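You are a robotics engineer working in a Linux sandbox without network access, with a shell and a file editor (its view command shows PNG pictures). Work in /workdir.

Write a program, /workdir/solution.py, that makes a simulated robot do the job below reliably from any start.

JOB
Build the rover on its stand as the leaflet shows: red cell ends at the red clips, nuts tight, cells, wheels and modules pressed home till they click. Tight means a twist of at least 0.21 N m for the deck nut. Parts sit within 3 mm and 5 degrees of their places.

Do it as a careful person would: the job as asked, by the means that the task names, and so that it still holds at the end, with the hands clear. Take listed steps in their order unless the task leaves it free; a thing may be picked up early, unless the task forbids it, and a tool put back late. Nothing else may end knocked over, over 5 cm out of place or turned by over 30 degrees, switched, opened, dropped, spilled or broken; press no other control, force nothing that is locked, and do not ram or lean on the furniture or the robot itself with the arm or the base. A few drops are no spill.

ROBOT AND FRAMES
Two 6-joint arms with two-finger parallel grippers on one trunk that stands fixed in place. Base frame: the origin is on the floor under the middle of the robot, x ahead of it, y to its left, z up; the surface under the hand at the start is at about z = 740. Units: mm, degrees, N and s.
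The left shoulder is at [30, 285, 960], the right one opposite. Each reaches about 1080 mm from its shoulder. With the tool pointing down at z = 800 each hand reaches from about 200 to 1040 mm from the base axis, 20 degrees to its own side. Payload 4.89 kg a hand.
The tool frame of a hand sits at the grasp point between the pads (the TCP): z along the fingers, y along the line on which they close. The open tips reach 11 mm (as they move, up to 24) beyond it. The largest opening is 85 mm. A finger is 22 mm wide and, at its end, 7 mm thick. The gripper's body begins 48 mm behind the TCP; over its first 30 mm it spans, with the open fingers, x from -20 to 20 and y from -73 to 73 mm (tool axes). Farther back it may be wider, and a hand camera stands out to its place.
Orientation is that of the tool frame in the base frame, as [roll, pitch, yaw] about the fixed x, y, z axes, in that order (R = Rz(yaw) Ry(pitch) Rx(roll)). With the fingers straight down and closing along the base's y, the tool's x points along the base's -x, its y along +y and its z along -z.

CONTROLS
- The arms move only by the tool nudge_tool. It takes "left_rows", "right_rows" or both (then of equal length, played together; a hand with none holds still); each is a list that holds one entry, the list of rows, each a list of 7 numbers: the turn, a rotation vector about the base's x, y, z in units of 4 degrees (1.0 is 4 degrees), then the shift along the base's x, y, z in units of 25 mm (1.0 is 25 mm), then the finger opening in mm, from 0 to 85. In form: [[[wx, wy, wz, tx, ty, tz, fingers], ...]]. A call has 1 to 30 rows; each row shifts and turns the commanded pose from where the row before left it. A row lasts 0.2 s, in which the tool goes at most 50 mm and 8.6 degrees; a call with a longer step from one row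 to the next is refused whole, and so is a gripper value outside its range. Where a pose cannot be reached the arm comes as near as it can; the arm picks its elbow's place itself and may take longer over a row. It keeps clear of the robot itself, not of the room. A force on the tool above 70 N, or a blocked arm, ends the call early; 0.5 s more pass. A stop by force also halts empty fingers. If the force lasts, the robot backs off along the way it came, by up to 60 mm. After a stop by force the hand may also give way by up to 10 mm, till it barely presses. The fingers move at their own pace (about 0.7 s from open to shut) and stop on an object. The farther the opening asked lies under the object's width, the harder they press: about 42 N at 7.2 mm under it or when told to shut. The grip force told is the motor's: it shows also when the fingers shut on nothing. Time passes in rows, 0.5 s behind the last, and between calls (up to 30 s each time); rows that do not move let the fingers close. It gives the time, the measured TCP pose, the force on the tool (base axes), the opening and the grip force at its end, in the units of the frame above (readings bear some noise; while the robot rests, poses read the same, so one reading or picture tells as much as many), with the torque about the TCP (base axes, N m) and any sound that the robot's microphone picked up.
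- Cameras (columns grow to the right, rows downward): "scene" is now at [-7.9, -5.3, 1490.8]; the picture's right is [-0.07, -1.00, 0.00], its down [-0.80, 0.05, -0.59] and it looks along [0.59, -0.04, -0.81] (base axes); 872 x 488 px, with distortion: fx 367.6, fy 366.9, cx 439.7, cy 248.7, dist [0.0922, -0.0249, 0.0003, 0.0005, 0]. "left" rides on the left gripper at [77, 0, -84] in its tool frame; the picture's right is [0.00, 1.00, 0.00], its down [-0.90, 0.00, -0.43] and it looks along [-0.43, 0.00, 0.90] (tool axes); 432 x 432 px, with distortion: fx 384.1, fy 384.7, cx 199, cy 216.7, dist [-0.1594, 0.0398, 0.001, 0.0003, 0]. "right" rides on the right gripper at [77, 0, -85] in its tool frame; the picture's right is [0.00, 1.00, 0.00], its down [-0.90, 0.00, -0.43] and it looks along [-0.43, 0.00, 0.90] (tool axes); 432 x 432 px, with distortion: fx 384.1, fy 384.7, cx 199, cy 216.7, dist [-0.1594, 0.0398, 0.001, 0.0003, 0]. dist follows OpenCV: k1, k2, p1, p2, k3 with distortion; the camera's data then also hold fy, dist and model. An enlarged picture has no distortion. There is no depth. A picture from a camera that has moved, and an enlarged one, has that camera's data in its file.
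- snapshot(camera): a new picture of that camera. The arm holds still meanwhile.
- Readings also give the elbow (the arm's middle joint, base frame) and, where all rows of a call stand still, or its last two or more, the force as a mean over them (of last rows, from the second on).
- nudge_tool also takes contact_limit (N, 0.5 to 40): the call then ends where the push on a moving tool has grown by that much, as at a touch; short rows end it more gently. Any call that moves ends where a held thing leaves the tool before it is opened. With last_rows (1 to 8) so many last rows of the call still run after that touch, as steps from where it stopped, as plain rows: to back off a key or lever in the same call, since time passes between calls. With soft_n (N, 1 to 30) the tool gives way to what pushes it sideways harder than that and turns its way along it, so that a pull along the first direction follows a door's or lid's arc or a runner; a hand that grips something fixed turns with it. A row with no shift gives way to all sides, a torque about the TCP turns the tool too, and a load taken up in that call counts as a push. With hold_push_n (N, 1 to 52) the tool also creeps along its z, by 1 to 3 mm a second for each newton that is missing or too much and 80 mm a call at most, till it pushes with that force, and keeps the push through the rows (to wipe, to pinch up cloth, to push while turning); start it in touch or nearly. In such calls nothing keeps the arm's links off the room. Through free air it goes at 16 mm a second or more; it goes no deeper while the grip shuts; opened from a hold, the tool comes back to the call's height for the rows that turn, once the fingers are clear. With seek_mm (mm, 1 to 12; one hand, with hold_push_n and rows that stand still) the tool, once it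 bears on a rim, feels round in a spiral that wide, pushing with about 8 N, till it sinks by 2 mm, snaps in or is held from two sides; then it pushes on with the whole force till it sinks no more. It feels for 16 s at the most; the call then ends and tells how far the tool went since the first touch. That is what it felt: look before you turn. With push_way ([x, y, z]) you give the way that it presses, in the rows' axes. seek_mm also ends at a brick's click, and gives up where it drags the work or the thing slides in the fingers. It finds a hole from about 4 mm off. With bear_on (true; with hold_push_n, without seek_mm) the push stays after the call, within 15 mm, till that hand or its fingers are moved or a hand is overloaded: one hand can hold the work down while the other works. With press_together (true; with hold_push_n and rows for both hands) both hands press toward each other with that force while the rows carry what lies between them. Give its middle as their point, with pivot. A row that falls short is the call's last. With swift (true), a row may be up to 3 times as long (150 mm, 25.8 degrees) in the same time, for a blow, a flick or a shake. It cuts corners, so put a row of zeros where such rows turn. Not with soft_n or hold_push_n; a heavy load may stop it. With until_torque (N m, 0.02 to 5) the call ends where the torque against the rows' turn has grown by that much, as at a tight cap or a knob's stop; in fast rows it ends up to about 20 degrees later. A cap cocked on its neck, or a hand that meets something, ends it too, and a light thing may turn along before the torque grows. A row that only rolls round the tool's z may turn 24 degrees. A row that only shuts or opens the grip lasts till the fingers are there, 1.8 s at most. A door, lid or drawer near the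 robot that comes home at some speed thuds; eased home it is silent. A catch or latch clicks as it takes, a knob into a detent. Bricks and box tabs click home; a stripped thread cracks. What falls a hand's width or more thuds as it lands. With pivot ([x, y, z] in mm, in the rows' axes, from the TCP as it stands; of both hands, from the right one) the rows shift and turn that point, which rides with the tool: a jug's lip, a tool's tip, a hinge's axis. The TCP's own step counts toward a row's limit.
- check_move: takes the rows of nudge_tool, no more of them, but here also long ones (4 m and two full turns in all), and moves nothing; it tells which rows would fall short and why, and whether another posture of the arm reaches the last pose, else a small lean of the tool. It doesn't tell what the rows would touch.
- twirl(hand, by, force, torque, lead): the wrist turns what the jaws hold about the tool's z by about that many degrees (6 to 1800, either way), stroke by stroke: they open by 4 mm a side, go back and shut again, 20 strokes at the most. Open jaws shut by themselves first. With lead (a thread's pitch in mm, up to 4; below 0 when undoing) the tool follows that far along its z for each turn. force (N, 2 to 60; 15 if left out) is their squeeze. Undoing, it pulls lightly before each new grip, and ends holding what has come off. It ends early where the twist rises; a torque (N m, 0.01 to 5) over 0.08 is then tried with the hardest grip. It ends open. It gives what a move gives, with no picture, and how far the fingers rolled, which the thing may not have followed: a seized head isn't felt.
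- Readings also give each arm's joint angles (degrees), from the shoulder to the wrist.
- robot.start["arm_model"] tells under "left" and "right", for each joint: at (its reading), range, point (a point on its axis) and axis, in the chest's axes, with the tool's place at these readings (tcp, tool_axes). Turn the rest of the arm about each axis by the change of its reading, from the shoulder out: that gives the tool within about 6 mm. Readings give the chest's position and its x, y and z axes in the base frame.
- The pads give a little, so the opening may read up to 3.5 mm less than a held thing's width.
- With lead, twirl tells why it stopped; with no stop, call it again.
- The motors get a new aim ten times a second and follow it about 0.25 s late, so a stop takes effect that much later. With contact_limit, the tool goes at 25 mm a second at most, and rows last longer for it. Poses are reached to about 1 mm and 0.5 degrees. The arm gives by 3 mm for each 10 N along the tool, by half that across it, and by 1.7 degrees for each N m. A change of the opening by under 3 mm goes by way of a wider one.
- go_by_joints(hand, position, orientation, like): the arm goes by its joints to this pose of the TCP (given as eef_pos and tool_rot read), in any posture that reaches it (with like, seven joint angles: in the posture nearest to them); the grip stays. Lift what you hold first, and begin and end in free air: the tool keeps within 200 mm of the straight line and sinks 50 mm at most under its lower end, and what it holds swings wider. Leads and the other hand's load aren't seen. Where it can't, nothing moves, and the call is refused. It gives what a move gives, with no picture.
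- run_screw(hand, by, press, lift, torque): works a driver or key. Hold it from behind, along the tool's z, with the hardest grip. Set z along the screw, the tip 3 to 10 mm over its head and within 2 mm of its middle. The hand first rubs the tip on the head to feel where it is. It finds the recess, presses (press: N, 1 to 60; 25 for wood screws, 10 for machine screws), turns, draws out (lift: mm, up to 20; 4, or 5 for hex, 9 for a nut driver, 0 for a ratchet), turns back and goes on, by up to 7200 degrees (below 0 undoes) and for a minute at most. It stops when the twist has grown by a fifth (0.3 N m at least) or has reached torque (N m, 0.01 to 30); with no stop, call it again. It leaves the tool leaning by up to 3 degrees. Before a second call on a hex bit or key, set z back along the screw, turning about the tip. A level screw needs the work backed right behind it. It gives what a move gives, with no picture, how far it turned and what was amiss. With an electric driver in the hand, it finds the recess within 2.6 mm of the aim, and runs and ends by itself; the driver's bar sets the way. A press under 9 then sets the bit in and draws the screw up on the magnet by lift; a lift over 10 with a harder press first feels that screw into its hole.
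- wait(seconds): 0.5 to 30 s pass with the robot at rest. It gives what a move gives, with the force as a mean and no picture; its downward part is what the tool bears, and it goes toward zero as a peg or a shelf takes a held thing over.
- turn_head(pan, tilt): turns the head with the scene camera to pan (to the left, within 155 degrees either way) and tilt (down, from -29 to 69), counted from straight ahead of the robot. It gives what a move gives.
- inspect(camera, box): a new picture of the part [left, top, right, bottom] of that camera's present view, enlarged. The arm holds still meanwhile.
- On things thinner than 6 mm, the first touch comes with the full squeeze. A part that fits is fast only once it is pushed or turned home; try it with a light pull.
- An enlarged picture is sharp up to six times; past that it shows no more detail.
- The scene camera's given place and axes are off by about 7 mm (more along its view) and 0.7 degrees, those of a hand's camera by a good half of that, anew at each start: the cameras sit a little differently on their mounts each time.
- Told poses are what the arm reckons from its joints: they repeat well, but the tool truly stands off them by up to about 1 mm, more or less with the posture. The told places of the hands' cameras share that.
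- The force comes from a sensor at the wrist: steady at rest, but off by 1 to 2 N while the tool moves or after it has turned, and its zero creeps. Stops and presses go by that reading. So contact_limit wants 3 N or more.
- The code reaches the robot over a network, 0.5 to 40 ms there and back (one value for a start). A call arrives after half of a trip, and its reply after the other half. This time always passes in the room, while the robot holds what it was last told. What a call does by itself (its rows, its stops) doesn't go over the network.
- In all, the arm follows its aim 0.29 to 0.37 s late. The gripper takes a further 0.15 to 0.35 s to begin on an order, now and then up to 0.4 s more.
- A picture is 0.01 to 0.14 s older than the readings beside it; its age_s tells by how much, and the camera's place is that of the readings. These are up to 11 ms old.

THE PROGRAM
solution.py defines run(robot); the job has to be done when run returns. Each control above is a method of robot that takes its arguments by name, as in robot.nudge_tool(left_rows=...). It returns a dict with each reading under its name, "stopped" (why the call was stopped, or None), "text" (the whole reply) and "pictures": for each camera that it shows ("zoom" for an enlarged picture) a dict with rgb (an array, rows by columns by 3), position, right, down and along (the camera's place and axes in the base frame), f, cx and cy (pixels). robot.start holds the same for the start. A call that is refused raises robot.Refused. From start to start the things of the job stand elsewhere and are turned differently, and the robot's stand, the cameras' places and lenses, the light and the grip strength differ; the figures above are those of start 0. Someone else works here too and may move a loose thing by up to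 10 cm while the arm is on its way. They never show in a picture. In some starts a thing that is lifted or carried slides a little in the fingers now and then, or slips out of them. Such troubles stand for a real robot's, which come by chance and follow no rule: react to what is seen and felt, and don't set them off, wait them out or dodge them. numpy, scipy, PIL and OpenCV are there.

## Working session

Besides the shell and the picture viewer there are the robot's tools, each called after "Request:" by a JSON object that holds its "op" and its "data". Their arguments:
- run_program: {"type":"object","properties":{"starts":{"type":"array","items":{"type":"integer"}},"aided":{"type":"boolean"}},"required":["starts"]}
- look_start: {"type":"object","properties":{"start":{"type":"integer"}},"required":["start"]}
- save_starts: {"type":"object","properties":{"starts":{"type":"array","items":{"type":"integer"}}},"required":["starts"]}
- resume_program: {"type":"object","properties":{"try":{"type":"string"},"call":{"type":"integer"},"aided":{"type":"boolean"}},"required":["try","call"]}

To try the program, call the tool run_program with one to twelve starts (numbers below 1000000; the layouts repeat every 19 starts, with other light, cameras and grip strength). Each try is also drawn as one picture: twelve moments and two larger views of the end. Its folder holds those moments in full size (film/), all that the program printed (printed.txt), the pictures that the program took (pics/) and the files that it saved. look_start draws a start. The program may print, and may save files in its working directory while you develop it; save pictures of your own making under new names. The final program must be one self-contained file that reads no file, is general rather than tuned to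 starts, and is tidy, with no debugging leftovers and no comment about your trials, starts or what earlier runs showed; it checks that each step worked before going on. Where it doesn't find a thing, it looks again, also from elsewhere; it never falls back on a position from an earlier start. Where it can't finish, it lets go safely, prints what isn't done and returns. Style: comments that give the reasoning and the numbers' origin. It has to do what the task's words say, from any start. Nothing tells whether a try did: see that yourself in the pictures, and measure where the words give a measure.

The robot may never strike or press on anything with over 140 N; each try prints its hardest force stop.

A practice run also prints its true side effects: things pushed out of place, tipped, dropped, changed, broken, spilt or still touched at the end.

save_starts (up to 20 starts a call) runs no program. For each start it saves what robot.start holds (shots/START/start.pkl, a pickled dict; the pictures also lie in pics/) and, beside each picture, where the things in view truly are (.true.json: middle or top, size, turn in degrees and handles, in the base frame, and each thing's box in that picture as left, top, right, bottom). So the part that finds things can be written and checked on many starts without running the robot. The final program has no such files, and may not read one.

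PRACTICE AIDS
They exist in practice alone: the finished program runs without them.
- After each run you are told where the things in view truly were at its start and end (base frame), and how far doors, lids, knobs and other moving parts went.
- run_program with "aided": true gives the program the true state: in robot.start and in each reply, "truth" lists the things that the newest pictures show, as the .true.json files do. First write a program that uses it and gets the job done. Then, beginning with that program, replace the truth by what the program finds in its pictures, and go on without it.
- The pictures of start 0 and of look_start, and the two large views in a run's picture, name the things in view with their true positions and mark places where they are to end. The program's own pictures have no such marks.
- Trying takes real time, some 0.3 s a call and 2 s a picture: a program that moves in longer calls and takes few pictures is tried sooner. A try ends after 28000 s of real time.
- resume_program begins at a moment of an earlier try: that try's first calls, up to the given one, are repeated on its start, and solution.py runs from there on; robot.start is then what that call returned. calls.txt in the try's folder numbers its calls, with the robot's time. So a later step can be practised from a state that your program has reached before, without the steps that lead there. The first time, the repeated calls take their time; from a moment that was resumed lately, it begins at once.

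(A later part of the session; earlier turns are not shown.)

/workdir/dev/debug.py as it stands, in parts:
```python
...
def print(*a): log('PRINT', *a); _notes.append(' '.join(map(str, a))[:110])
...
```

```bash
cd /workdir; head -60 runs/022_start135/printed.txt; ls runs/022_start135/pics
```

```text
    before {'name': 'top deck', 'centre': [536.0, -100.0, 808.0], 'size': [54.0, 206.0, 14.0], 'yaw': -90.0, 'tilt': 0, 'foot_top_z': [801.0, 814.0]}
    before {'name': 'deck nut', 'centre': [602.0, -100.0, 814.0], 'size': [28.0, 28.0, 14.0], 'yaw': -128.0, 'tilt': 0, 'foot_top_z': [807.0, 821.0]}
    before {'name': 'deck nut', 'centre': [470.0, -100.0, 814.0], 'size': [28.0, 28.0, 14.0], 'yaw': 24.0, 'tilt': 0, 'foot_top_z': [807.0, 821.0]}
down None [602.2, -99.9, 837.7]
free [0.0, -0.09, 0.01] [-0.7, 0.1, 0.6]
shut [-0.06, -0.05, 0.0] [-0.5, 1.0, 0.8] 27.5 25.8
yaw 0 turned 0.4 torque 0.090 [-0.3, 0.1, 2.9] 27.5 25.9
yaw 0 turned 1.1 torque 0.070 [0.0, -0.1, 0.6] 27.5 25.7
yaw 0 turned 1.5 torque 0.060 [-0.2, -0.3, 0.1] 27.5 25.5
yaw 0 turned 2.2 torque 0.050 [0.0, 0.0, 0.3] 27.5 25.5
yaw 0 turned 2.6 torque 0.060 [-0.3, -0.1, 0.6] 27.5 25.7
yaw 0 turned 3.6 torque 0.020 [0.5, 0.3, 0.4] 27.5 25.3
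yaw 0 turned 4.1 torque 0.050 [0.3, -0.2, 0.4] 27.2 26.3
yaw 0 turned 4.5 torque 0.010 [0.4, -0.2, 0.4] 27.2 25.9
yaw 0 turned 5.4 torque 0.010 [0.1, 0.0, 0.4] 27.2 25.7
yaw 0 turned 5.9 torque 0.000 [0.1, -0.1, 0.3] 27.2 26.0
yaw 0 turned 6.3 torque 0.000 [0.4, -0.1, 0.5] 27.2 25.8
yaw 0 turned 6.9 torque -0.010 [0.4, -0.3, 0.6] 27.2 26.0
yaw 0 turned 7.8 torque -0.010 [0.3, -0.3, 0.7] 26.8 25.6
yaw 0 turned 8.3 torque -0.020 [0.2, -0.2, 0.6] 26.8 25.4
yaw 0 turned 8.9 torque -0.040 [0.2, -0.3, 0.6] 26.8 25.7
yaw 0 turned 9.5 torque -0.040 [0.3, -0.3, 3.0] 26.8 25.6
yaw 0 turned 10.0 torque -0.050 [0.1, 0.2, 0.3] 26.8 25.7
yaw 0 turned 10.7 torque -0.100 [0.5, -0.2, 0.5] 26.5 25.5
yaw 0 turned 11.3 torque -0.100 [0.1, -0.4, 0.6] 26.5 25.7
yaw 0 turned 12.0 torque -0.100 [0.6, -0.6, 0.6] 26.5 25.2
    after yaw 0 {'name': 'top deck', 'centre': [536.0, -100.0, 808.0], 'size': [54.0, 206.0, 14.0], 'yaw': -90.0, 'tilt': 0, 'foot_top_z': [801.0, 814.0]}
    after yaw 0 {'name': 'deck nut', 'centre': [602.0, -100.0, 814.0], 'size': [28.0, 28.0, 14.0], 'yaw': -128.0, 'tilt': 0, 'foot_top_z': [807.0, 821.0]}
    after yaw 0 {'name': 'deck nut', 'centre': [470.0, -100.0, 814.0], 'size': [28.0, 28.0, 14.0], 'yaw': 24.0, 'tilt': 0, 'foot_top_z': [807.0, 821.0]}
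down None [601.6, -99.9, 837.1]
free [-0.04, -0.01, 0.03] [0.1, 0.3, 0.1]
shut [-0.03, -0.02, 0.02] [-0.4, 0.4, 0.2] 27.5 25.6
yaw 15 turned 0.2 torque 0.150 [-0.2, -0.3, -0.2] 27.5 26.0
yaw 15 turned 0.5 torque 0.180 [0.0, -0.5, -0.2] 27.5 25.7
yaw 15 turned 1.2 torque 0.200 [-0.2, -1.2, 0.3] 27.5 25.9
yaw 15 turned 1.9 torque 0.180 [0.1, -0.9, -0.1] 27.5 26.1
yaw 15 turned 2.2 torque 0.190 [0.4, -0.7, 0.1] 27.5 26.0
yaw 15 turned 2.9 torque 0.170 [0.1, -3.1, -0.1] 27.5 25.3
yaw 15 turned 3.5 torque 0.170 [0.9, -0.9, -0.2] 27.5 25.6
yaw 15 turned 4.3 torque 0.160 [0.9, -3.0, 0.1] 27.5 26.4
yaw 15 turned 4.9 torque 0.180 [1.0, -0.8, -0.1] 28.0 26.4
yaw 15 turned 5.1 torque 0.170 [0.7, -0.2, -0.1] 28.0 26.4
yaw 15 turned 5.8 torque 0.150 [0.8, -0.3, -0.2] 28.0 25.8
yaw 15 turned 6.5 torque 0.150 [0.3, -3.4, 0.3] 28.0 26.0
yaw 15 turned 7.2 torque 0.150 [0.5, -1.3, 0.5] 28.0 24.6
yaw 15 turned 8.0 torque 0.160 [0.5, -3.6, -0.1] 28.0 25.8
yaw 15 turned 8.3 torque 0.190 [0.6, -0.8, 0.0] 28.0 25.7
yaw 15 turned 9.0 torque 0.140 [0.5, -0.7, 0.1] 28.0 26.1
yaw 15 turned 9.8 torque 0.140 [0.4, -3.8, 0.5] 28.0 25.7
yaw 15 turned 10.0 torque 0.130 [3.3, -0.9, 0.3] 28.0 25.8
yaw 15 turned 10.8 torque 0.120 [3.6, -1.3, 0.4] 28.0 25.6
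yaw 15 turned 11.6 torque 0.130 [0.8, -4.1, 1.1] 28.0 26.0
    after yaw 15 {'name': 'top deck', 'centre': [536.0, -100.0, 808.0], 'size': [54.0, 206.0, 14.0], 'yaw': -90.0, 'tilt': 0, 'foot_top_z': [801.0, 814.0]}
    after yaw 15 {'name': 'deck nut', 'centre': [601.0, -101.0, 814.0], 'size': [28.0, 28.0, 14.0], 'yaw': -131.0, 'tilt': 0, 'foot_top_z': [807.0, 821.0]}
    after yaw 15 {'name': 'deck nut', 'centre': [469.0, -99.0, 814.0], 'size': [28.0, 28.0, 14.0], 'yaw': 24.0, 'tilt': 0, 'foot_top_z': [807.0, 821.0]}
time_s: 1354.0
left_eef_pos: [559.8, 329.9, 1148.9]
left_tool_rot: [179.5, -0.2, -180.0]
left_contact_force: [0.0, -0.3, 0.0]
left_mean force: [-0.05, -0.35, 0.04]
515_zoom.json
515_zoom.png
516_right.json
516_right.png
543_right.json
543_right.png
571_right.json
571_right.png
576_right.json
576_right.png
579_scene.json
579_scene.png
```

```bash
cd /workdir; cat > tmp/probe_curve.py <<'EOF'
import numpy as np
from scipy.spatial.transform import Rotation as R
def run(robot):
    r = dict(robot.start)
    def rows(rs, **k):
        for i in range(0, len(rs), 30):
            r.update(robot.nudge_tool(right_rows=[rs[i:i+30]], **k))
        return r['stopped']
    def go(p, w, step=25, yaw=0, **k):
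        d = np.array(p, float) - r['right_eef_pos']
        t = (R.from_euler('z', yaw, degrees=True) * R.from_matrix(np.diag([-1., 1, -1])) * R.from_euler('xyz', r['right_tool_rot'], degrees=True).inv()).as_rotvec(degrees=True)
        n = int(max(np.linalg.norm(d) / step, np.linalg.norm(t) / 8)) + 1
        return rows([[*map(float, t / n / 4), *map(float, d / n / 25), w]] * n + [[0, 0, 0, 0, 0, 0, w]] * 2, **k)
    def truth(snap=True):
        s = robot.snapshot(camera='right') if snap else r
        return [(t['name'][-4:], t['centre'], t['yaw']) for t in s.get('truth', []) if t['name'] in ('deck nut', 'top deck')]
    x = 601.7
    z = 781 + 33 + 23.7
    go((x, -100, z + 120), 40); go((x, -100, z + 30), 40); go((x, -100, z + 30), 40, yaw=-15)
    print(truth())
    print('down', go((x, -100, z), 40, 3, yaw=-15, contact_limit=4), r['right_eef_pos'])
    rows([[0, 0, 0, 0, 0, 0, 40]] * 4)
    t0 = np.array(r['right_wrist_torque'])
    rows([[0, 0, 0, 0, 0, 0, 0]] * 8)
    print('shut', r['right_wrist_torque'], r['right_contact_force'], r['right_width'], r['right_gripper_force'])
    def step(a):
        rows([[0, 0, a / 4, 0, 0, 0, 0]] + [[0, 0, 0, 0, 0, 0, 0]] * 2)
        t = np.array(r['right_wrist_torque']) - t0
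        heard = [l for l in r['text'].splitlines() if l.startswith('heard')]
        print('hand %.1f torque %.2f w %.1f' % (r['right_tool_rot'][2] % 360 - 180, t[2], r['right_width']), truth(False), heard)
        return t[2]
    for k in range(12): step(1)
    for k in range(12): step(4)
    print(truth())
    for k in range(8): step(-4)
    for k in range(60):
        if step(-1) > 0.36: break
    print(truth())
    rows([[0, 0, 0, 0, 0, 0, 40]] * 5); go((x, -100, z + 30), 40, 10)
    print(truth())
    go((x, -100, z + 120), 40, 10)
    go((560, -330, 1150), 40)
    robot.snapshot(camera='scene')
EOF
cp tmp/probe_curve.py solution.py
```

```text
(no output)
```

Request:
{"op": "resume_program", "data": {"try": "019_start135", "call": 457, "aided": true}}

```text
start 135: the program ran to its end; ended at 1394 s after 107 calls; force stops 0; side effects: none; picture: runs/023_start135/film.png
truly, at the start (base frame, mm): gear motor middle [400.0, 63.0, 760.0], turned 90.0 degrees; gear motor middle [400.0, -262.0, 760.0], turned 90.0 degrees; gear motor middle [455.0, 63.0, 760.0], turned 90.0 degrees; gear motor middle [455.0, -262.0, 760.0], turned 90.0 degrees; deck spacer middle [566.0, 104.0, 760.0], turned 139.0 degrees; deck spacer middle [310.0, 215.0, 750.0], turned -123.0 degrees; top deck middle [635.0, -370.0, 765.0], turned 0.0 degrees; rover wheel middle [401.0, 142.0, 758.0], turned 77.0 degrees; rover wheel middle [318.0, -326.0, 754.0], turned -115.0 degrees; rover wheel middle [420.0, 265.0, 758.0], turned -90.0 degrees; rover wheel middle [420.0, -465.0, 758.0], turned -90.0 degrees; battery cell middle [639.0, 80.0, 759.0], turned -90.0 degrees; deck nut middle [561.0, -222.0, 757.0], turned -99.0 degrees; battery cell middle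 [618.0, -10.0, 759.0], turned -113.0 degrees; deck nut middle [538.0, -285.0, 757.0], turned 47.0 degrees; controller board middle [470.0, -15.0, 760.0], turned -85.0 degrees
truly, at the end (base frame, mm): gear motor middle [470.0, -56.0, 791.0], turned -91.0 degrees; gear motor middle [469.0, -141.0, 791.0], turned -91.0 degrees; gear motor middle [602.0, -58.0, 791.0], turned -90.0 degrees; gear motor middle [601.0, -142.0, 791.0], turned -90.0 degrees; top deck middle [536.0, -99.0, 808.0], turned -90.0 degrees; rover wheel middle [602.0, -35.0, 791.0], turned 0.0 degrees; rover wheel middle [601.0, -165.0, 791.0], turned 0.0 degrees; rover wheel middle [470.0, -34.0, 791.0], turned -28.0 degrees; rover wheel middle [469.0, -163.0, 791.0], turned 0.0 degrees; battery cell middle [513.0, -99.0, 791.0], turned -90.0 degrees; deck nut middle [601.0, -100.0, 814.0], turned -134.0 degrees; battery cell middle [557.0, -100.0, 790.0], turned -91.0 degrees; deck nut middle [469.0, -99.0, 814.0], turned 24.0 degrees; controller board middle [536.0, -99.0, 817.0], turned -90.0 degrees; sonar sensor middle [442.0, -99.0, 824.0], turned -90.0 degrees; line sensor middle [430.0, -98.0, 787.0], turned -91.0 degrees
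, (' nut', [601.0, -100.0, 814.0], -133.0), (' nut', [469.0, -99.0, 814.0], 24.0)] []
hand -33.5 torque 0.23 w 27.5 [('deck', [536.0, -99.0, 808.0], -90.0), (' nut', [601.0, -100.0, 814.0], -133.0), (' nut', [469.0, -99.0, 814.0], 24.0)] []
hand -34.7 torque 0.20 w 27.5 [('deck', [536.0, -99.0, 808.0], -90.0), (' nut', [601.0, -100.0, 814.0], -133.0), (' nut', [469.0, -99.0, 814.0], 24.0)] []
hand -35.9 torque 0.19 w 27.5 [('deck', [536.0, -99.0, 808.0], -90.0), (' nut', [601.0, -100.0, 814.0], -133.0), (' nut', [469.0, -99.0, 814.0], 24.0)] []
hand -36.7 torque 0.20 w 27.5 [('deck', [536.0, -99.0, 808.0], -90.0), (' nut', [601.0, -100.0, 814.0], -133.0), (' nut', [469.0, -99.0, 814.0], 24.0)] []
hand -37.9 torque 0.18 w 27.5 [('deck', [536.0, -99.0, 808.0], -90.0), (' nut', [601.0, -100.0, 814.0], -133.0), (' nut', [469.0, -99.0, 814.0], 24.0)] []
hand -39.0 torque 0.17 w 28.0 [('deck', [536.0, -99.0, 808.0], -90.0), (' nut', [601.0, -100.0, 814.0], -134.0), (' nut', [469.0, -99.0, 814.0], 24.0)] []
hand -39.8 torque 0.21 w 28.0 [('deck', [536.0, -99.0, 808.0], -90.0), (' nut', [601.0, -100.0, 814.0], -134.0), (' nut', [469.0, -99.0, 814.0], 24.0)] []
hand -40.9 torque 0.20 w 28.0 [('deck', [536.0, -99.0, 808.0], -90.0), (' nut', [601.0, -100.0, 814.0], -134.0), (' nut', [469.0, -99.0, 814.0], 24.0)] []
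hand -41.9 torque 0.16 w 28.0 [('deck', [536.0, -99.0, 808.0], -90.0), (' nut', [601.0, -100.0, 814.0], -134.0), (' nut', [469.0, -99.0, 814.0], 24.0)] []
hand -42.9 torque 0.17 w 28.0 [('deck', [536.0, -99.0, 808.0], -90.0), (' nut', [601.0, -100.0, 814.0], -134.0), (' nut', [469.0, -99.0, 814.0], 24.0)] []
hand -43.8 torque 0.15 w 28.0 [('deck', [536.0, -99.0, 808.0], -90.0), (' nut', [601.0, -100.0, 814.0], -134.0), (' nut', [469.0, -99.0, 814.0], 24.0)] []
hand -44.9 torque 0.14 w 28.0 [('deck', [536.0, -99.0, 808.0], -90.0), (' nut', [601.0, -100.0, 814.0], -134.0), (' nut', [469.0, -99.0, 814.0], 24.0)] []
hand -46.0 torque 0.12 w 28.0 [('deck', [536.0, -99.0, 808.0], -90.0), (' nut', [601.0, -100.0, 814.0], -134.0), (' nut', [469.0, -99.0, 814.0], 24.0)] []
hand -47.1 torque 0.12 w 28.0 [('deck', [536.0, -99.0, 808.0], -90.0), (' nut', [601.0, -100.0, 814.0], -134.0), (' nut', [469.0, -99.0, 814.0], 24.0)] []
[('deck', [536.0, -99.0, 808.0], -90.0), (' nut', [601.0, -100.0, 814.0], -134.0), (' nut', [469.0, -99.0, 814.0], 24.0)]
[('deck', [536.0, -99.0, 808.0], -90.0), (' nut', [601.0, -100.0, 814.0], -134.0), (' nut', [469.0, -99.0, 814.0], 24.0)]
```

```bash
cd /workdir; cp tmp/final_019.py solution.py; cmp solution.py tmp/final_019.py && echo restored; cat runs/023_start135/printed.txt | cut -c1-200
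```

```text
restored
[('deck', [536.0, -100.0, 808.0], -90.0), (' nut', [602.0, -100.0, 814.0], -128.0), (' nut', [470.0, -100.0, 814.0], 24.0)]
down None [601.4, -99.6, 837.8]
shut [-0.05, 0.05, 0.01] [-0.7, -0.6, 0.5] 26.0 25.7
hand -14.7 torque -0.14 w 26.0 [('deck', [536.0, -100.0, 808.0], -89.0), (' nut', [601.0, -100.0, 814.0], -127.0), (' nut', [469.0, -100.0, 814.0], 25.0)] []
hand -13.4 torque -0.17 w 26.0 [('deck', [536.0, -100.0, 808.0], -89.0), (' nut', [601.0, -99.0, 814.0], -127.0), (' nut', [469.0, -101.0, 814.0], 25.0)] []
hand -12.7 torque -0.18 w 26.0 [('deck', [536.0, -100.0, 808.0], -89.0), (' nut', [601.0, -99.0, 814.0], -126.0), (' nut', [469.0, -101.0, 814.0], 25.0)] []
hand -11.6 torque -0.18 w 26.0 [('deck', [536.0, -100.0, 808.0], -89.0), (' nut', [601.0, -99.0, 814.0], -126.0), (' nut', [469.0, -101.0, 814.0], 25.0)] []
hand -10.7 torque -0.29 w 26.0 [('deck', [536.0, -100.0, 808.0], -89.0), (' nut', [601.0, -99.0, 814.0], -125.0), (' nut', [469.0, -101.0, 814.0], 25.0)] []
hand -9.6 torque -0.22 w 26.0 [('deck', [536.0, -100.0, 808.0], -89.0), (' nut', [601.0, -99.0, 814.0], -124.0), (' nut', [469.0, -101.0, 814.0], 25.0)] []
hand -8.8 torque -0.25 w 26.0 [('deck', [536.0, -100.0, 808.0], -89.0), (' nut', [601.0, -99.0, 814.0], -123.0), (' nut', [469.0, -101.0, 814.0], 25.0)] []
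hand -7.5 torque -0.21 w 26.0 [('deck', [536.0, -100.0, 808.0], -89.0), (' nut', [601.0, -99.0, 814.0], -122.0), (' nut', [469.0, -101.0, 814.0], 25.0)] []
hand -6.7 torque -0.15 w 26.0 [('deck', [536.0, -100.0, 808.0], -89.0), (' nut', [601.0, -99.0, 814.0], -121.0), (' nut', [469.0, -101.0, 814.0], 25.0)] []
hand -5.4 torque -0.19 w 26.0 [('deck', [536.0, -100.0, 808.0], -89.0), (' nut', [601.0, -99.0, 814.0], -120.0), (' nut', [469.0, -101.0, 814.0], 25.0)] []
hand -4.6 torque -0.18 w 26.0 [('deck', [536.0, -100.0, 808.0], -89.0), (' nut', [601.0, -99.0, 814.0], -119.0), (' nut', [469.0, -101.0, 814.0], 25.0)] []
hand -3.6 torque -0.13 w 26.0 [('deck', [536.0, -100.0, 808.0], -89.0), (' nut', [601.0, -99.0, 814.0], -118.0), (' nut', [469.0, -101.0, 814.0], 25.0)] []
hand 0.4 torque -0.14 w 26.0 [('deck', [536.0, -100.0, 808.0], -89.0), (' nut', [601.0, -99.0, 814.0], -114.0), (' nut', [469.0, -101.0, 814.0], 25.0)] []
hand 4.4 torque -0.08 w 26.0 [('deck', [536.0, -100.0, 808.0], -89.0), (' nut', [601.0, -99.0, 814.0], -110.0), (' nut', [469.0, -101.0, 814.0], 25.0)] []
hand 8.6 torque -0.09 w 26.0 [('deck', [536.0, -100.0, 808.0], -89.0), (' nut', [601.0, -99.0, 814.0], -106.0), (' nut', [469.0, -101.0, 814.0], 25.0)] []
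hand 12.6 torque -0.08 w 26.0 [('deck', [536.0, -100.0, 808.0], -89.0), (' nut', [601.0, -99.0, 814.0], -102.0), (' nut', [469.0, -101.0, 814.0], 25.0)] []
hand 16.5 torque -0.05 w 26.0 [('deck', [536.0, -100.0, 808.0], -89.0), (' nut', [601.0, -99.0, 814.0], -98.0), (' nut', [469.0, -101.0, 814.0], 25.0)] []
hand 20.8 torque -0.07 w 26.0 [('deck', [536.0, -100.0, 808.0], -89.0), (' nut', [601.0, -99.0, 814.0], -93.0), (' nut', [469.0, -101.0, 814.0], 25.0)] []
hand 24.6 torque -0.04 w 26.0 [('deck', [536.0, -100.0, 808.0], -89.0), (' nut', [601.0, -99.0, 814.0], -89.0), (' nut', [469.0, -101.0, 814.0], 25.0)] []
hand 28.5 torque -0.06 w 26.0 [('deck', [536.0, -100.0, 808.0], -89.0), (' nut', [601.0, -99.0, 814.0], -85.0), (' nut', [469.0, -101.0, 814.0], 25.0)] []
hand 32.6 torque -0.05 w 26.0 [('deck', [536.0, -100.0, 808.0], -89.0), (' nut', [601.0, -99.0, 814.0], -81.0), (' nut', [469.0, -101.0, 814.0], 25.0)] []
hand 36.9 torque -0.03 w 26.0 [('deck', [536.0, -100.0, 808.0], -89.0), (' nut', [601.0, -99.0, 814.0], -77.0), (' nut', [469.0, -101.0, 814.0], 25.0)] []
hand 40.7 torque -0.03 w 26.0 [('deck', [536.0, -100.0, 808.0], -89.0), (' nut', [601.0, -99.0, 814.0], -73.0), (' nut', [469.0, -101.0, 814.0], 25.0)] []
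hand 44.8 torque -0.04 w 26.0 [('deck', [536.0, -100.0, 808.0], -89.0), (' nut', [601.0, -99.0, 814.0], -69.0), (' nut', [469.0, -101.0, 814.0], 25.0)] []
[('deck', [536.0, -100.0, 808.0], -89.0), (' nut', [601.0, -99.0, 814.0], -69.0), (' nut', [469.0, -101.0, 814.0], 25.0)]
hand 40.8 torque 0.00 w 26.0 [('deck', [536.0, -100.0, 808.0], -89.0), (' nut', [601.0, -99.0, 814.0], -73.0), (' nut', [469.0, -101.0, 814.0], 25.0)] []
hand 36.9 torque 0.01 w 26.0 [('deck', [536.0, -100.0, 808.0], -89.0), (' nut', [601.0, -99.0, 814.0], -77.0), (' nut', [469.0, -101.0, 814.0], 25.0)] []
hand 33.0 torque 0.00 w 26.0 [('deck', [536.0, -100.0, 808.0], -89.0), (' nut', [601.0, -99.0, 814.0], -81.0), (' nut', [469.0, -101.0, 814.0], 25.0)] []
hand 29.0 torque 0.01 w 26.0 [('deck', [536.0, -100.0, 808.0], -89.0), (' nut', [601.0, -99.0, 814.0], -85.0), (' nut', [469.0, -101.0, 814.0], 25.0)] []
hand 24.7 torque 0.02 w 26.0 [('deck', [536.0, -100.0, 808.0], -89.0), (' nut', [601.0, -99.0, 814.0], -89.0), (' nut', [469.0, -101.0, 814.0], 25.0)] []
hand 20.9 torque 0.02 w 26.0 [('deck', [536.0, -100.0, 808.0], -89.0), (' nut', [601.0, -99.0, 814.0], -93.0), (' nut', [469.0, -101.0, 814.0], 25.0)] []
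hand 16.8 torque 0.01 w 26.0 [('deck', [536.0, -100.0, 808.0], -89.0), (' nut', [601.0, -99.0, 814.0], -97.0), (' nut', [469.0, -101.0, 814.0], 25.0)] []
hand 13.0 torque 0.03 w 26.0 [('deck', [536.0, -100.0, 808.0], -89.0), (' nut', [601.0, -99.0, 814.0], -100.0), (' nut', [469.0, -101.0, 814.0], 25.0)] []
hand 12.1 torque 0.03 w 26.0 [('deck', [536.0, -100.0, 808.0], -89.0), (' nut', [601.0, -99.0, 814.0], -101.0), (' nut', [469.0, -101.0, 814.0], 25.0)] []
hand 10.8 torque 0.04 w 26.0 [('deck', [536.0, -100.0, 808.0], -89.0), (' nut', [601.0, -99.0, 814.0], -102.0), (' nut', [469.0, -101.0, 814.0], 25.0)] []
hand 9.9 torque 0.03 w 26.0 [('deck', [536.0, -100.0, 808.0], -89.0), (' nut', [601.0, -99.0, 814.0], -103.0), (' nut', [469.0, -101.0, 814.0], 25.0)] []
hand 8.9 torque 0.02 w 26.0 [('deck', [536.0, -100.0, 808.0], -89.0), (' nut', [601.0, -99.0, 814.0], -104.0), (' nut', [469.0, -101.0, 814.0], 25.0)] []
hand 8.0 torque 0.04 w 26.0 [('deck', [536.0, -100.0, 808.0], -89.0), (' nut', [601.0, -99.0, 814.0], -105.0), (' nut', [469.0, -101.0, 814.0], 25.0)] []
hand 6.9 torque 0.05 w 26.0 [('deck', [536.0, -100.0, 808.0], -89.0), (' nut', [601.0, -99.0, 814.0], -106.0), (' nut', [469.0, -101.0, 814.0], 25.0)] []
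hand 6.0 torque 0.05 w 26.0 [('deck', [536.0, -100.0, 808.0], -89.0), (' nut', [601.0, -99.0, 814.0], -107.0), (' nut', [469.0, -101.0, 814.0], 25.0)] []
hand 5.0 torque 0.07 w 26.0 [('deck', [536.0, -100.0, 808.0], -89.0), (' nut', [601.0, -99.0, 814.0], -108.0), (' nut', [469.0, -101.0, 814.0], 25.0)] []
hand 4.1 torque 0.07 w 26.0 [('deck', [536.0, -100.0, 808.0], -89.0), (' nut', [601.0, -99.0, 814.0], -109.0), (' nut', [469.0, -101.0, 814.0], 25.0)] []
hand 3.0 torque 0.08 w 25.5 [('deck', [536.0, -100.0, 808.0], -89.0), (' nut', [601.0, -99.0, 814.0], -110.0), (' nut', [469.0, -101.0, 814.0], 25.0)] []
hand 2.1 torque 0.07 w 26.0 [('deck', [536.0, -100.0, 808.0], -89.0), (' nut', [601.0, -99.0, 814.0], -110.0), (' nut', [469.0, -101.0, 814.0], 25.0)] []
hand 1.0 torque 0.11 w 26.0 [('deck', [536.0, -100.0, 808.0], -89.0), (' nut', [601.0, -99.0, 814.0], -111.0), (' nut', [469.0, -100.0, 814.0], 25.0)] []
hand 0.1 torque 0.09 w 26.0 [('deck', [536.0, -100.0, 808.0], -90.0), (' nut', [601.0, -100.0, 814.0], -112.0), (' nut', [469.0, -100.0, 814.0], 25.0)] []
hand -0.9 torque 0.12 w 26.0 [('deck', [536.0, -99.0, 808.0], -90.0), (' nut', [601.0, -100.0, 814.0], -113.0), (' nut', [469.0, -99.0, 814.0], 24.0)] []
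hand -1.9 torque 0.14 w 26.0 [('deck', [536.0, -99.0, 808.0], -90.0), (' nut', [601.0, -100.0, 814.0], -114.0), (' nut', [469.0, -99.0, 814.0], 24.0)] []
hand -3.1 torque 0.13 w 26.0 [('deck', [536.0, -99.0, 808.0], -90.0), (' nut', [601.0, -100.0, 814.0], -115.0), (' nut', [469.0, -99.0, 814.0], 24.0)] []
hand -3.9 torque 0.12 w 26.0 [('deck', [536.0, -99.0, 808.0], -90.0), (' nut', [601.0, -100.0, 814.0], -116.0), (' nut', [469.0, -99.0, 814.0], 24.0)] []
hand -4.8 torque 0.19 w 26.0 [('deck', [536.0, -99.0, 808.0], -90.0), (' nut', [601.0, -100.0, 814.0], -117.0), (' nut', [469.0, -99.0, 814.0], 24.0)] []
hand -5.7 torque 0.15 w 26.0 [('deck', [536.0, -99.0, 808.0], -90.0), (' nut', [601.0, -100.0, 814.0], -117.0), (' nut', [469.0, -99.0, 814.0], 24.0)] []
hand -7.0 torque 0.17 w 26.0 [('deck', [536.0, -99.0, 808.0], -90.0), (' nut', [601.0, -100.0, 814.0], -118.0), (' nut', [469.0, -99.0, 814.0], 24.0)] []
hand -7.8 torque 0.14 w 26.0 [('deck', [536.0, -99.0, 808.0], -90.0), (' nut', [601.0, -100.0, 814.0], -119.0), (' nut', [469.0, -99.0, 814.0], 24.0)] []
hand -9.1 torque 0.18 w 26.0 [('deck', [536.0, -99.0, 808.0], -90.0), (' nut', [601.0, -100.0, 814.0], -120.0), (' nut', [469.0, -99.0, 814.0], 24.0)] []
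hand -9.8 torque 0.21 w 26.0 [('deck', [536.0, -99.0, 808.0], -90.0), (' nut', [601.0, -100.0, 814.0], -121.0), (' nut', [469.0, -99.0, 814.0], 24.0)] []
hand -11.0 torque 0.19 w 26.0 [('deck', [536.0, -99.0, 808.0], -90.0), (' nut', [601.0, -100.0, 814.0], -122.0), (' nut', [469.0, -99.0, 814.0], 24.0)] []
hand -11.7 torque 0.18 w 26.0 [('deck', [536.0, -99.0, 808.0], -90.0), (' nut', [601.0, -100.0, 814.0], -122.0), (' nut', [469.0, -99.0, 814.0], 24.0)] []
hand -12.9 torque 0.21 w 26.0 [('deck', [536.0, -99.0, 808.0], -90.0), (' nut', [601.0, -100.0, 814.0], -123.0), (' nut', [469.0, -99.0, 814.0], 24.0)] []
hand -13.7 torque 0.27 w 26.0 [('deck', [536.0, -99.0, 808.0], -90.0), (' nut', [601.0, -100.0, 814.0], -124.0), (' nut', [469.0, -99.0, 814.0], 24.0)] []
hand -14.9 torque 0.25 w 26.0 [('deck', [536.0, -99.0, 808.0], -90.0), (' nut', [601.0, -100.0, 814.0], -125.0), (' nut', [469.0, -99.0, 814.0], 24.0)] []
hand -15.7 torque 0.31 w 26.5 [('deck', [536.0, -99.0, 808.0], -90.0), (' nut', [601.0, -100.0, 814.0], -126.0), (' nut', [469.0, -99.0, 814.0], 24.0)] []
hand -16.8 torque 0.27 w 26.5 [('deck', [536.0, -99.0, 808.0], -90.0), (' nut', [601.0, -100.0, 814.0], -127.0), (' nut', [469.0, -99.0, 814.0], 24.0)] []
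hand -17.8 torque 0.25 w 26.5 [('deck', [536.0, -99.0, 808.0], -90.0), (' nut', [601.0, -100.0, 814.0], -127.0), (' nut', [469.0, -99.0, 814.0], 24.0)] []
hand -18.6 torque 0.31 w 26.5 [('deck', [535.0, -99.0, 808.0], -90.0), (' nut', [601.0, -100.0, 814.0], -128.0), (' nut', [469.0, -99.0, 814.0], 24.0)] []
hand -19.6 torque 0.30 w 26.5 [('deck', [535.0, -99.0, 808.0], -90.0), (' nut', [601.0, -100.0, 814.0], -128.0), (' nut', [469.0, -99.0, 814.0], 24.0)] []
hand -20.7 torque 0.27 w 26.5 [('deck', [535.0, -99.0, 808.0], -90.0), (' nut', [601.0, -100.0, 814.0], -129.0), (' nut', [469.0, -99.0, 814.0], 24.0)] []
hand -21.8 torque 0.28 w 26.8 [('deck', [535.0, -99.0, 808.0], -90.0), (' nut', [601.0, -100.0, 814.0], -129.0), (' nut', [469.0, -99.0, 814.0], 24.0)] []
hand -22.7 torque 0.28 w 26.8 [('deck', [535.0, -99.0, 808.0], -90.0), (' nut', [601.0, -100.0, 814.0], -129.0), (' nut', [469.0, -99.0, 814.0], 24.0)] []
hand -23.8 torque 0.27 w 26.8 [('deck', [535.0, -99.0, 808.0], -90.0), (' nut', [601.0, -100.0, 814.0], -130.0), (' nut', [469.0, -99.0, 814.0], 24.0)] []
hand -24.9 torque 0.28 w 26.8 [('deck', [535.0, -99.0, 808.0], -90.0), (' nut', [601.0, -100.0, 814.0], -130.0), (' nut', [469.0, -99.0, 814.0], 24.0)] []
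hand -25.7 torque 0.26 w 26.8 [('deck', [536.0, -99.0, 808.0], -90.0), (' nut', [601.0, -100.0, 814.0], -131.0), (' nut', [469.0, -99.0, 814.0], 24.0)] []
hand -26.9 torque 0.27 w 27.2 [('deck', [536.0, -99.0, 808.0], -90.0), (' nut', [601.0, -100.0, 814.0], -131.0), (' nut', [469.0, -99.0, 814.0], 24.0)] []
hand -27.8 torque 0.25 w 27.2 [('deck', [536.0, -99.0, 808.0], -90.0), (' nut', [601.0, -100.0, 814.0], -131.0), (' nut', [469.0, -99.0, 814.0], 24.0)] []
hand -28.8 torque 0.27 w 27.2 [('deck', [536.0, -99.0, 808.0], -90.0), (' nut', [601.0, -100.0, 814.0], -131.0), (' nut', [469.0, -99.0, 814.0], 24.0)] []
hand -29.7 torque 0.26 w 27.2 [('deck', [536.0, -99.0, 808.0], -90.0), (' nut', [601.0, -100.0, 814.0], -132.0), (' nut', [469.0, -99.0, 814.0], 24.0)] []
hand -30.9 torque 0.23 w 27.2 [('deck', [536.0, -99.0, 808.0], -90.0), (' nut', [601.0, -100.0, 814.0], -132.0), (' nut', [469.0, -99.0, 814.0], 24.0)] []
hand -31.9 torque 0.28 w 27.5 [('deck', [536.0, -99.0, 808.0], -90.0), (' nut', [601.0, -100.0, 814.0], -132.0), (' nut', [469.0, -99.0, 814.0], 24.0)] []
hand -32.9 torque 0.23 w 27.5 [('deck', [536.0, -99.0, 808.0], -90.0), (' nut', [601.0, -100.0, 814.0], -133.0), (' nut', [469.0, -99.0, 814.0], 24.0)] []
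hand -33.5 torque 0.23 w 27.5 [('deck', [536.0, -99.0, 808.0], -90.0), (' nut', [601.0, -100.0, 814.0], -133.0), (' nut', [469.0, -99.0, 814.0], 24.0)] []
hand -34.7 torque 0.20 w 27.5 [('deck', [536.0, -99.0, 808.0], -90.0), (' nut', [601.0, -100.0, 814.0], -133.0), (' nut', [469.0, -99.0, 814.0], 24.0)] []
hand -35.9 torque 0.19 w 27.5 [('deck', [536.0, -99.0, 808.0], -90.0), (' nut', [601.0, -100.0, 814.0], -133.0), (' nut', [469.0, -99.0, 814.0], 24.0)] []
hand -36.7 torque 0.20 w 27.5 [('deck', [536.0, -99.0, 808.0], -90.0), (' nut', [601.0, -100.0, 814.0], -133.0), (' nut', [469.0, -99.0, 814.0], 24.0)] []
hand -37.9 torque 0.18 w 27.5 [('deck', [536.0, -99.0, 808.0], -90.0), (' nut', [601.0, -100.0, 814.0], -133.0), (' nut', [469.0, -99.0, 814.0], 24.0)] []
hand -39.0 torque 0.17 w 28.0 [('deck', [536.0, -99.0, 808.0], -90.0), (' nut', [601.0, -100.0, 814.0], -134.0), (' nut', [469.0, -99.0, 814.0], 24.0)] []
hand -39.8 torque 0.21 w 28.0 [('deck', [536.0, -99.0, 808.0], -90.0), (' nut', [601.0, -100.0, 814.0], -134.0), (' nut', [469.0, -99.0, 814.0], 24.0)] []
hand -40.9 torque 0.20 w 28.0 [('deck', [536.0, -99.0, 808.0], -90.0), (' nut', [601.0, -100.0, 814.0], -134.0), (' nut', [469.0, -99.0, 814.0], 24.0)] []
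hand -41.9 torque 0.16 w 28.0 [('deck', [536.0, -99.0, 808.0], -90.0), (' nut', [601.0, -100.0, 814.0], -134.0), (' nut', [469.0, -99.0, 814.0], 24.0)] []
hand -42.9 torque 0.17 w 28.0 [('deck', [536.0, -99.0, 808.0], -90.0), (' nut', [601.0, -100.0, 814.0], -134.0), (' nut', [469.0, -99.0, 814.0], 24.0)] []
hand -43.8 torque 0.15 w 28.0 [('deck', [536.0, -99.0, 808.0], -90.0), (' nut', [601.0, -100.0, 814.0], -134.0), (' nut', [469.0, -99.0, 814.0], 24.0)] []
hand -44.9 torque 0.14 w 28.0 [('deck', [536.0, -99.0, 808.0], -90.0), (' nut', [601.0, -100.0, 814.0], -134.0), (' nut', [469.0, -99.0, 814.0], 24.0)] []
hand -46.0 torque 0.12 w 28.0 [('deck', [536.0, -99.0, 808.0], -90.0), (' nut', [601.0, -100.0, 814.0], -134.0), (' nut', [469.0, -99.0, 814.0], 24.0)] []
hand -47.1 torque 0.12 w 28.0 [('deck', [536.0, -99.0, 808.0], -90.0), (' nut', [601.0, -100.0, 814.0], -134.0), (' nut', [469.0, -99.0, 814.0], 24.0)] []
[('deck', [536.0, -99.0, 808.0], -90.0), (' nut', [601.0, -100.0, 814.0], -134.0), (' nut', [469.0, -99.0, 814.0], 24.0)]
[('deck', [536.0, -99.0, 808.0], -90.0), (' nut', [601.0, -100.0, 814.0], -134.0), (' nut', [469.0, -99.0, 814.0], 24.0)]
```

```bash
cd /workdir
cat > tmp/probe_scatter.py <<'EOF'
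import numpy as np
from scipy.spatial.transform import Rotation as R
def run(robot):
    r = dict(robot.start)
    def rows(rs, **k):
        for i in range(0, len(rs), 30):
            r.update(robot.nudge_tool(right_rows=[rs[i:i+30]], **k))
        return r['stopped']
    def yaw_now(): return r['right_tool_rot'][2] % 360 - 180
    def go(p, w, step=25, yaw=0, **k):
        d = np.array(p, float) - r['right_eef_pos']
        t = (R.from_euler('z', yaw, degrees=True) * R.from_matrix(np.diag([-1., 1, -1])) * R.from_euler('xyz', r['right_tool_rot'], degrees=True).inv()).as_rotvec(degrees=True)
        n = int(max(np.linalg.norm(d) / step, np.linalg.norm(t) / 8)) + 1
        return rows([[*map(float, t / n / 4), *map(float, d / n / 25), w]] * n + [[0, 0, 0, 0, 0, 0, w]] * 2, **k)
    def truth(snap=True):
        s = robot.snapshot(camera='right') if snap else r
        ts = [t for t in s.get('truth', []) if t['name'] == 'deck nut' and t['centre'][0] > 550]
        return ts[0]['centre'], ts[0]['yaw']
    x = 601.3
    z = 781 + 33 + 23.7
    go((x, -100, z + 120), 40); go((x, -100, z + 30), 40)
    rng = np.random.default_rng(1)
    for k, undo in enumerate((70, 85, 100, 115, 78, 92, 108, 122, 66, 96)):
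        c, a = truth()
        flat = (a + 23 + 60) % 45 - 60
        go((c[0], c[1], z + 30), 36, yaw=flat)
        go((c[0], c[1], z), 36, 3, yaw=flat, contact_limit=4)
        rows([[0, 0, 0, 0, 0, 0, 0]] * 6)
        rows([[0, 0, 2 / 4, 0, 0, 0, 0]] * 10)
        rows([[0, 0, (undo - 20) / 15 / 4, 0, 0, 0.3 / 15 / 25, 0]] * 15 + [[0, 0, 0, 0, 0, 0, 0]] * 2)
        rows([[0, 0, 0, 0, 0, 0, 36]] * 5)
        loose = truth(False)
        off = rng.normal(0, 0.7, 2)
        go((loose[0][0] + off[0], loose[0][1] + off[1], z + 0.3), 36, yaw=yaw_now() - rng.uniform(0, 45))
        t = r['time_s']
        q = robot.twirl(hand='right', by=450, lead=1.25, torque=0.3); r.update(q)
        print(k, 'undone to', loose[1], '-> tight at', truth(False)[1], 'hand', round(yaw_now()), [l for l in q['text'].splitlines() if l.split(':')[0] in ('fingers rolled', 'strokes', 'stopped', 'heard')], round(r['time_s'] - t))
        go((r['right_eef_pos'][0], r['right_eef_pos'][1], z + 30), 40, 10, yaw=yaw_now())
        go((x, -100, z + 30), 40, yaw=yaw_now() / 2); go((x, -100, z + 30), 40)
    go((x, -100, z + 120), 40, 10)
    go((560, -330, 1150), 40)
    robot.snapshot(camera='scene')
EOF
cp tmp/probe_scatter.py solution.py
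```

```text
(no output)
```

Request:
{"op": "resume_program", "data": {"try": "019_start135", "call": 457, "aided": true}}

```text
start 135: the program ran to its end; ended at 1654 s after 125 calls; force stops 0; side effects: none; picture: runs/024_start135/film.png
truly, at the start (base frame, mm): gear motor middle [400.0, 63.0, 760.0], turned 90.0 degrees; gear motor middle [400.0, -262.0, 760.0], turned 90.0 degrees; gear motor middle [455.0, 63.0, 760.0], turned 90.0 degrees; gear motor middle [455.0, -262.0, 760.0], turned 90.0 degrees; deck spacer middle [566.0, 104.0, 760.0], turned 139.0 degrees; deck spacer middle [310.0, 215.0, 750.0], turned -123.0 degrees; top deck middle [635.0, -370.0, 765.0], turned 0.0 degrees; rover wheel middle [401.0, 142.0, 758.0], turned 77.0 degrees; rover wheel middle [318.0, -326.0, 754.0], turned -115.0 degrees; rover wheel middle [420.0, 265.0, 758.0], turned -90.0 degrees; rover wheel middle [420.0, -465.0, 758.0], turned -90.0 degrees; battery cell middle [639.0, 80.0, 759.0], turned -90.0 degrees; deck nut middle [561.0, -222.0, 757.0], turned -99.0 degrees; battery cell middle [618.0, -10.0, 759.0], turned -113.0 degrees; deck nut middle [538.0, -285.0, 757.0], turned 47.0 degrees; controller board middle [470.0, -15.0, 760.0], turned -85.0 degrees
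truly, at the end (base frame, mm): gear motor middle [470.0, -56.0, 791.0], turned -91.0 degrees; gear motor middle [469.0, -141.0, 791.0], turned -91.0 degrees; gear motor middle [602.0, -59.0, 791.0], turned -91.0 degrees; gear motor middle [601.0, -143.0, 791.0], turned -90.0 degrees; top deck middle [536.0, -100.0, 808.0], turned -91.0 degrees; rover wheel middle [602.0, -36.0, 791.0], turned -1.0 degrees; rover wheel middle [601.0, -166.0, 791.0], turned 0.0 degrees; rover wheel middle [471.0, -34.0, 791.0], turned -28.0 degrees; rover wheel middle [469.0, -163.0, 791.0], turned -1.0 degrees; battery cell middle [513.0, -99.0, 791.0], turned -91.0 degrees; deck nut middle [601.0, -101.0, 814.0], turned -129.0 degrees; battery cell middle [557.0, -100.0, 790.0], turned -91.0 degrees; deck nut middle [469.0, -99.0, 814.0], turned 24.0 degrees; controller board middle [536.0, -100.0, 817.0], turned -91.0 degrees; sonar sensor middle [442.0, -99.0, 824.0], turned -91.0 degrees; line sensor middle [430.0, -98.0, 787.0], turned -91.0 degrees
0 undone to -128.0 -> tight at -129.0 hand -18 ['fingers rolled: 19.0', 'strokes: 2', 'stopped: the twist at the wrist rose to the torque asked for'] 13
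1 undone to -45.0 -> tight at -121.0 hand 0 ['heard: pop', 'fingers rolled: 105.0', 'strokes: 3', 'stopped: it has come off its thread and is still held'] 14
2 undone to -121.0 -> tight at -129.0 hand 28 ['fingers rolled: 42.0', 'strokes: 2', 'stopped: the twist at the wrist rose to the torque asked for'] 15
3 undone to -14.0 -> tight at -128.0 hand -16 ['fingers rolled: 144.0', 'strokes: 3', 'stopped: the twist at the wrist rose to the torque asked for'] 19
4 undone to -51.0 -> tight at -129.0 hand -62 ['fingers rolled: 125.0', 'strokes: 3', 'stopped: the twist at the wrist rose to the torque asked for'] 17
5 undone to -38.0 -> tight at -129.0 hand -62 ['fingers rolled: 83.0', 'strokes: 3', 'stopped: the twist at the wrist rose to the torque asked for'] 16
6 undone to -22.0 -> tight at -129.0 hand -18 ['fingers rolled: 122.0', 'strokes: 3', 'stopped: the twist at the wrist rose to the torque asked for'] 16
7 undone to -8.0 -> tight at -130.0 hand -19 ['fingers rolled: 122.0', 'strokes: 3', 'stopped: the twist at the wrist rose to the torque asked for'] 17
8 undone to -65.0 -> tight at -128.0 hand -61 ['fingers rolled: 81.0', 'strokes: 3', 'stopped: the twist at the wrist rose to the torque asked for'] 15
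9 undone to -33.0 -> tight at -129.0 hand -108 ['fingers rolled: 80.0', 'strokes: 3', 'stopped: the twist at the wrist rose to the torque asked for'] 15
```

```bash
cd /workdir; cp tmp/final_019.py solution.py; cmp solution.py tmp/final_019.py && echo restored; cat runs/024_start135/printed.txt | cut -c1-220
```

```text
restored
0 undone to -128.0 -> tight at -129.0 hand -18 ['fingers rolled: 19.0', 'strokes: 2', 'stopped: the twist at the wrist rose to the torque asked for'] 13
1 undone to -45.0 -> tight at -121.0 hand 0 ['heard: pop', 'fingers rolled: 105.0', 'strokes: 3', 'stopped: it has come off its thread and is still held'] 14
2 undone to -121.0 -> tight at -129.0 hand 28 ['fingers rolled: 42.0', 'strokes: 2', 'stopped: the twist at the wrist rose to the torque asked for'] 15
3 undone to -14.0 -> tight at -128.0 hand -16 ['fingers rolled: 144.0', 'strokes: 3', 'stopped: the twist at the wrist rose to the torque asked for'] 19
4 undone to -51.0 -> tight at -129.0 hand -62 ['fingers rolled: 125.0', 'strokes: 3', 'stopped: the twist at the wrist rose to the torque asked for'] 17
5 undone to -38.0 -> tight at -129.0 hand -62 ['fingers rolled: 83.0', 'strokes: 3', 'stopped: the twist at the wrist rose to the torque asked for'] 16
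6 undone to -22.0 -> tight at -129.0 hand -18 ['fingers rolled: 122.0', 'strokes: 3', 'stopped: the twist at the wrist rose to the torque asked for'] 16
7 undone to -8.0 -> tight at -130.0 hand -19 ['fingers rolled: 122.0', 'strokes: 3', 'stopped: the twist at the wrist rose to the torque asked for'] 17
8 undone to -65.0 -> tight at -128.0 hand -61 ['fingers rolled: 81.0', 'strokes: 3', 'stopped: the twist at the wrist rose to the torque asked for'] 15
9 undone to -33.0 -> tight at -129.0 hand -108 ['fingers rolled: 80.0', 'strokes: 3', 'stopped: the twist at the wrist rose to the torque asked for'] 15
```

```bash
cd /workdir; ls runs/024_start135/pics runs/024_start135/film; python3 - <<'EOF'
import glob, cv2, numpy as np
fs = sorted(glob.glob('runs/024_start135/pics/*_right.png'))
ims = [cv2.imread(f) for f in fs[:4]]
for im, f in zip(ims, fs): cv2.putText(im, f[-13:], (5, 20), 0, 0.6, (0, 0, 255), 2)
cv2.imwrite('tmp/v.png', np.hstack(ims))
EOF
```

```text
runs/024_start135/film:
00_1251s.png
01_1327s.png
02_1327s.png
03_1405s.png
04_1484s.png
05_1484s.png
06_1564s.png
07_1564s.png
08_1648s.png
09_1654s.png
10_1654s.png
11_1654s.png

runs/024_start135/pics:
514_right.json
514_right.png
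526_right.json
526_right.png
539_right.json
539_right.png
551_right.json
551_right.png
564_right.json
564_right.png
576_right.json
576_right.png
589_right.json
589_right.png
601_right.json
601_right.png
614_right.json
614_right.png
626_right.json
626_right.png
641_scene.json
641_scene.png
```

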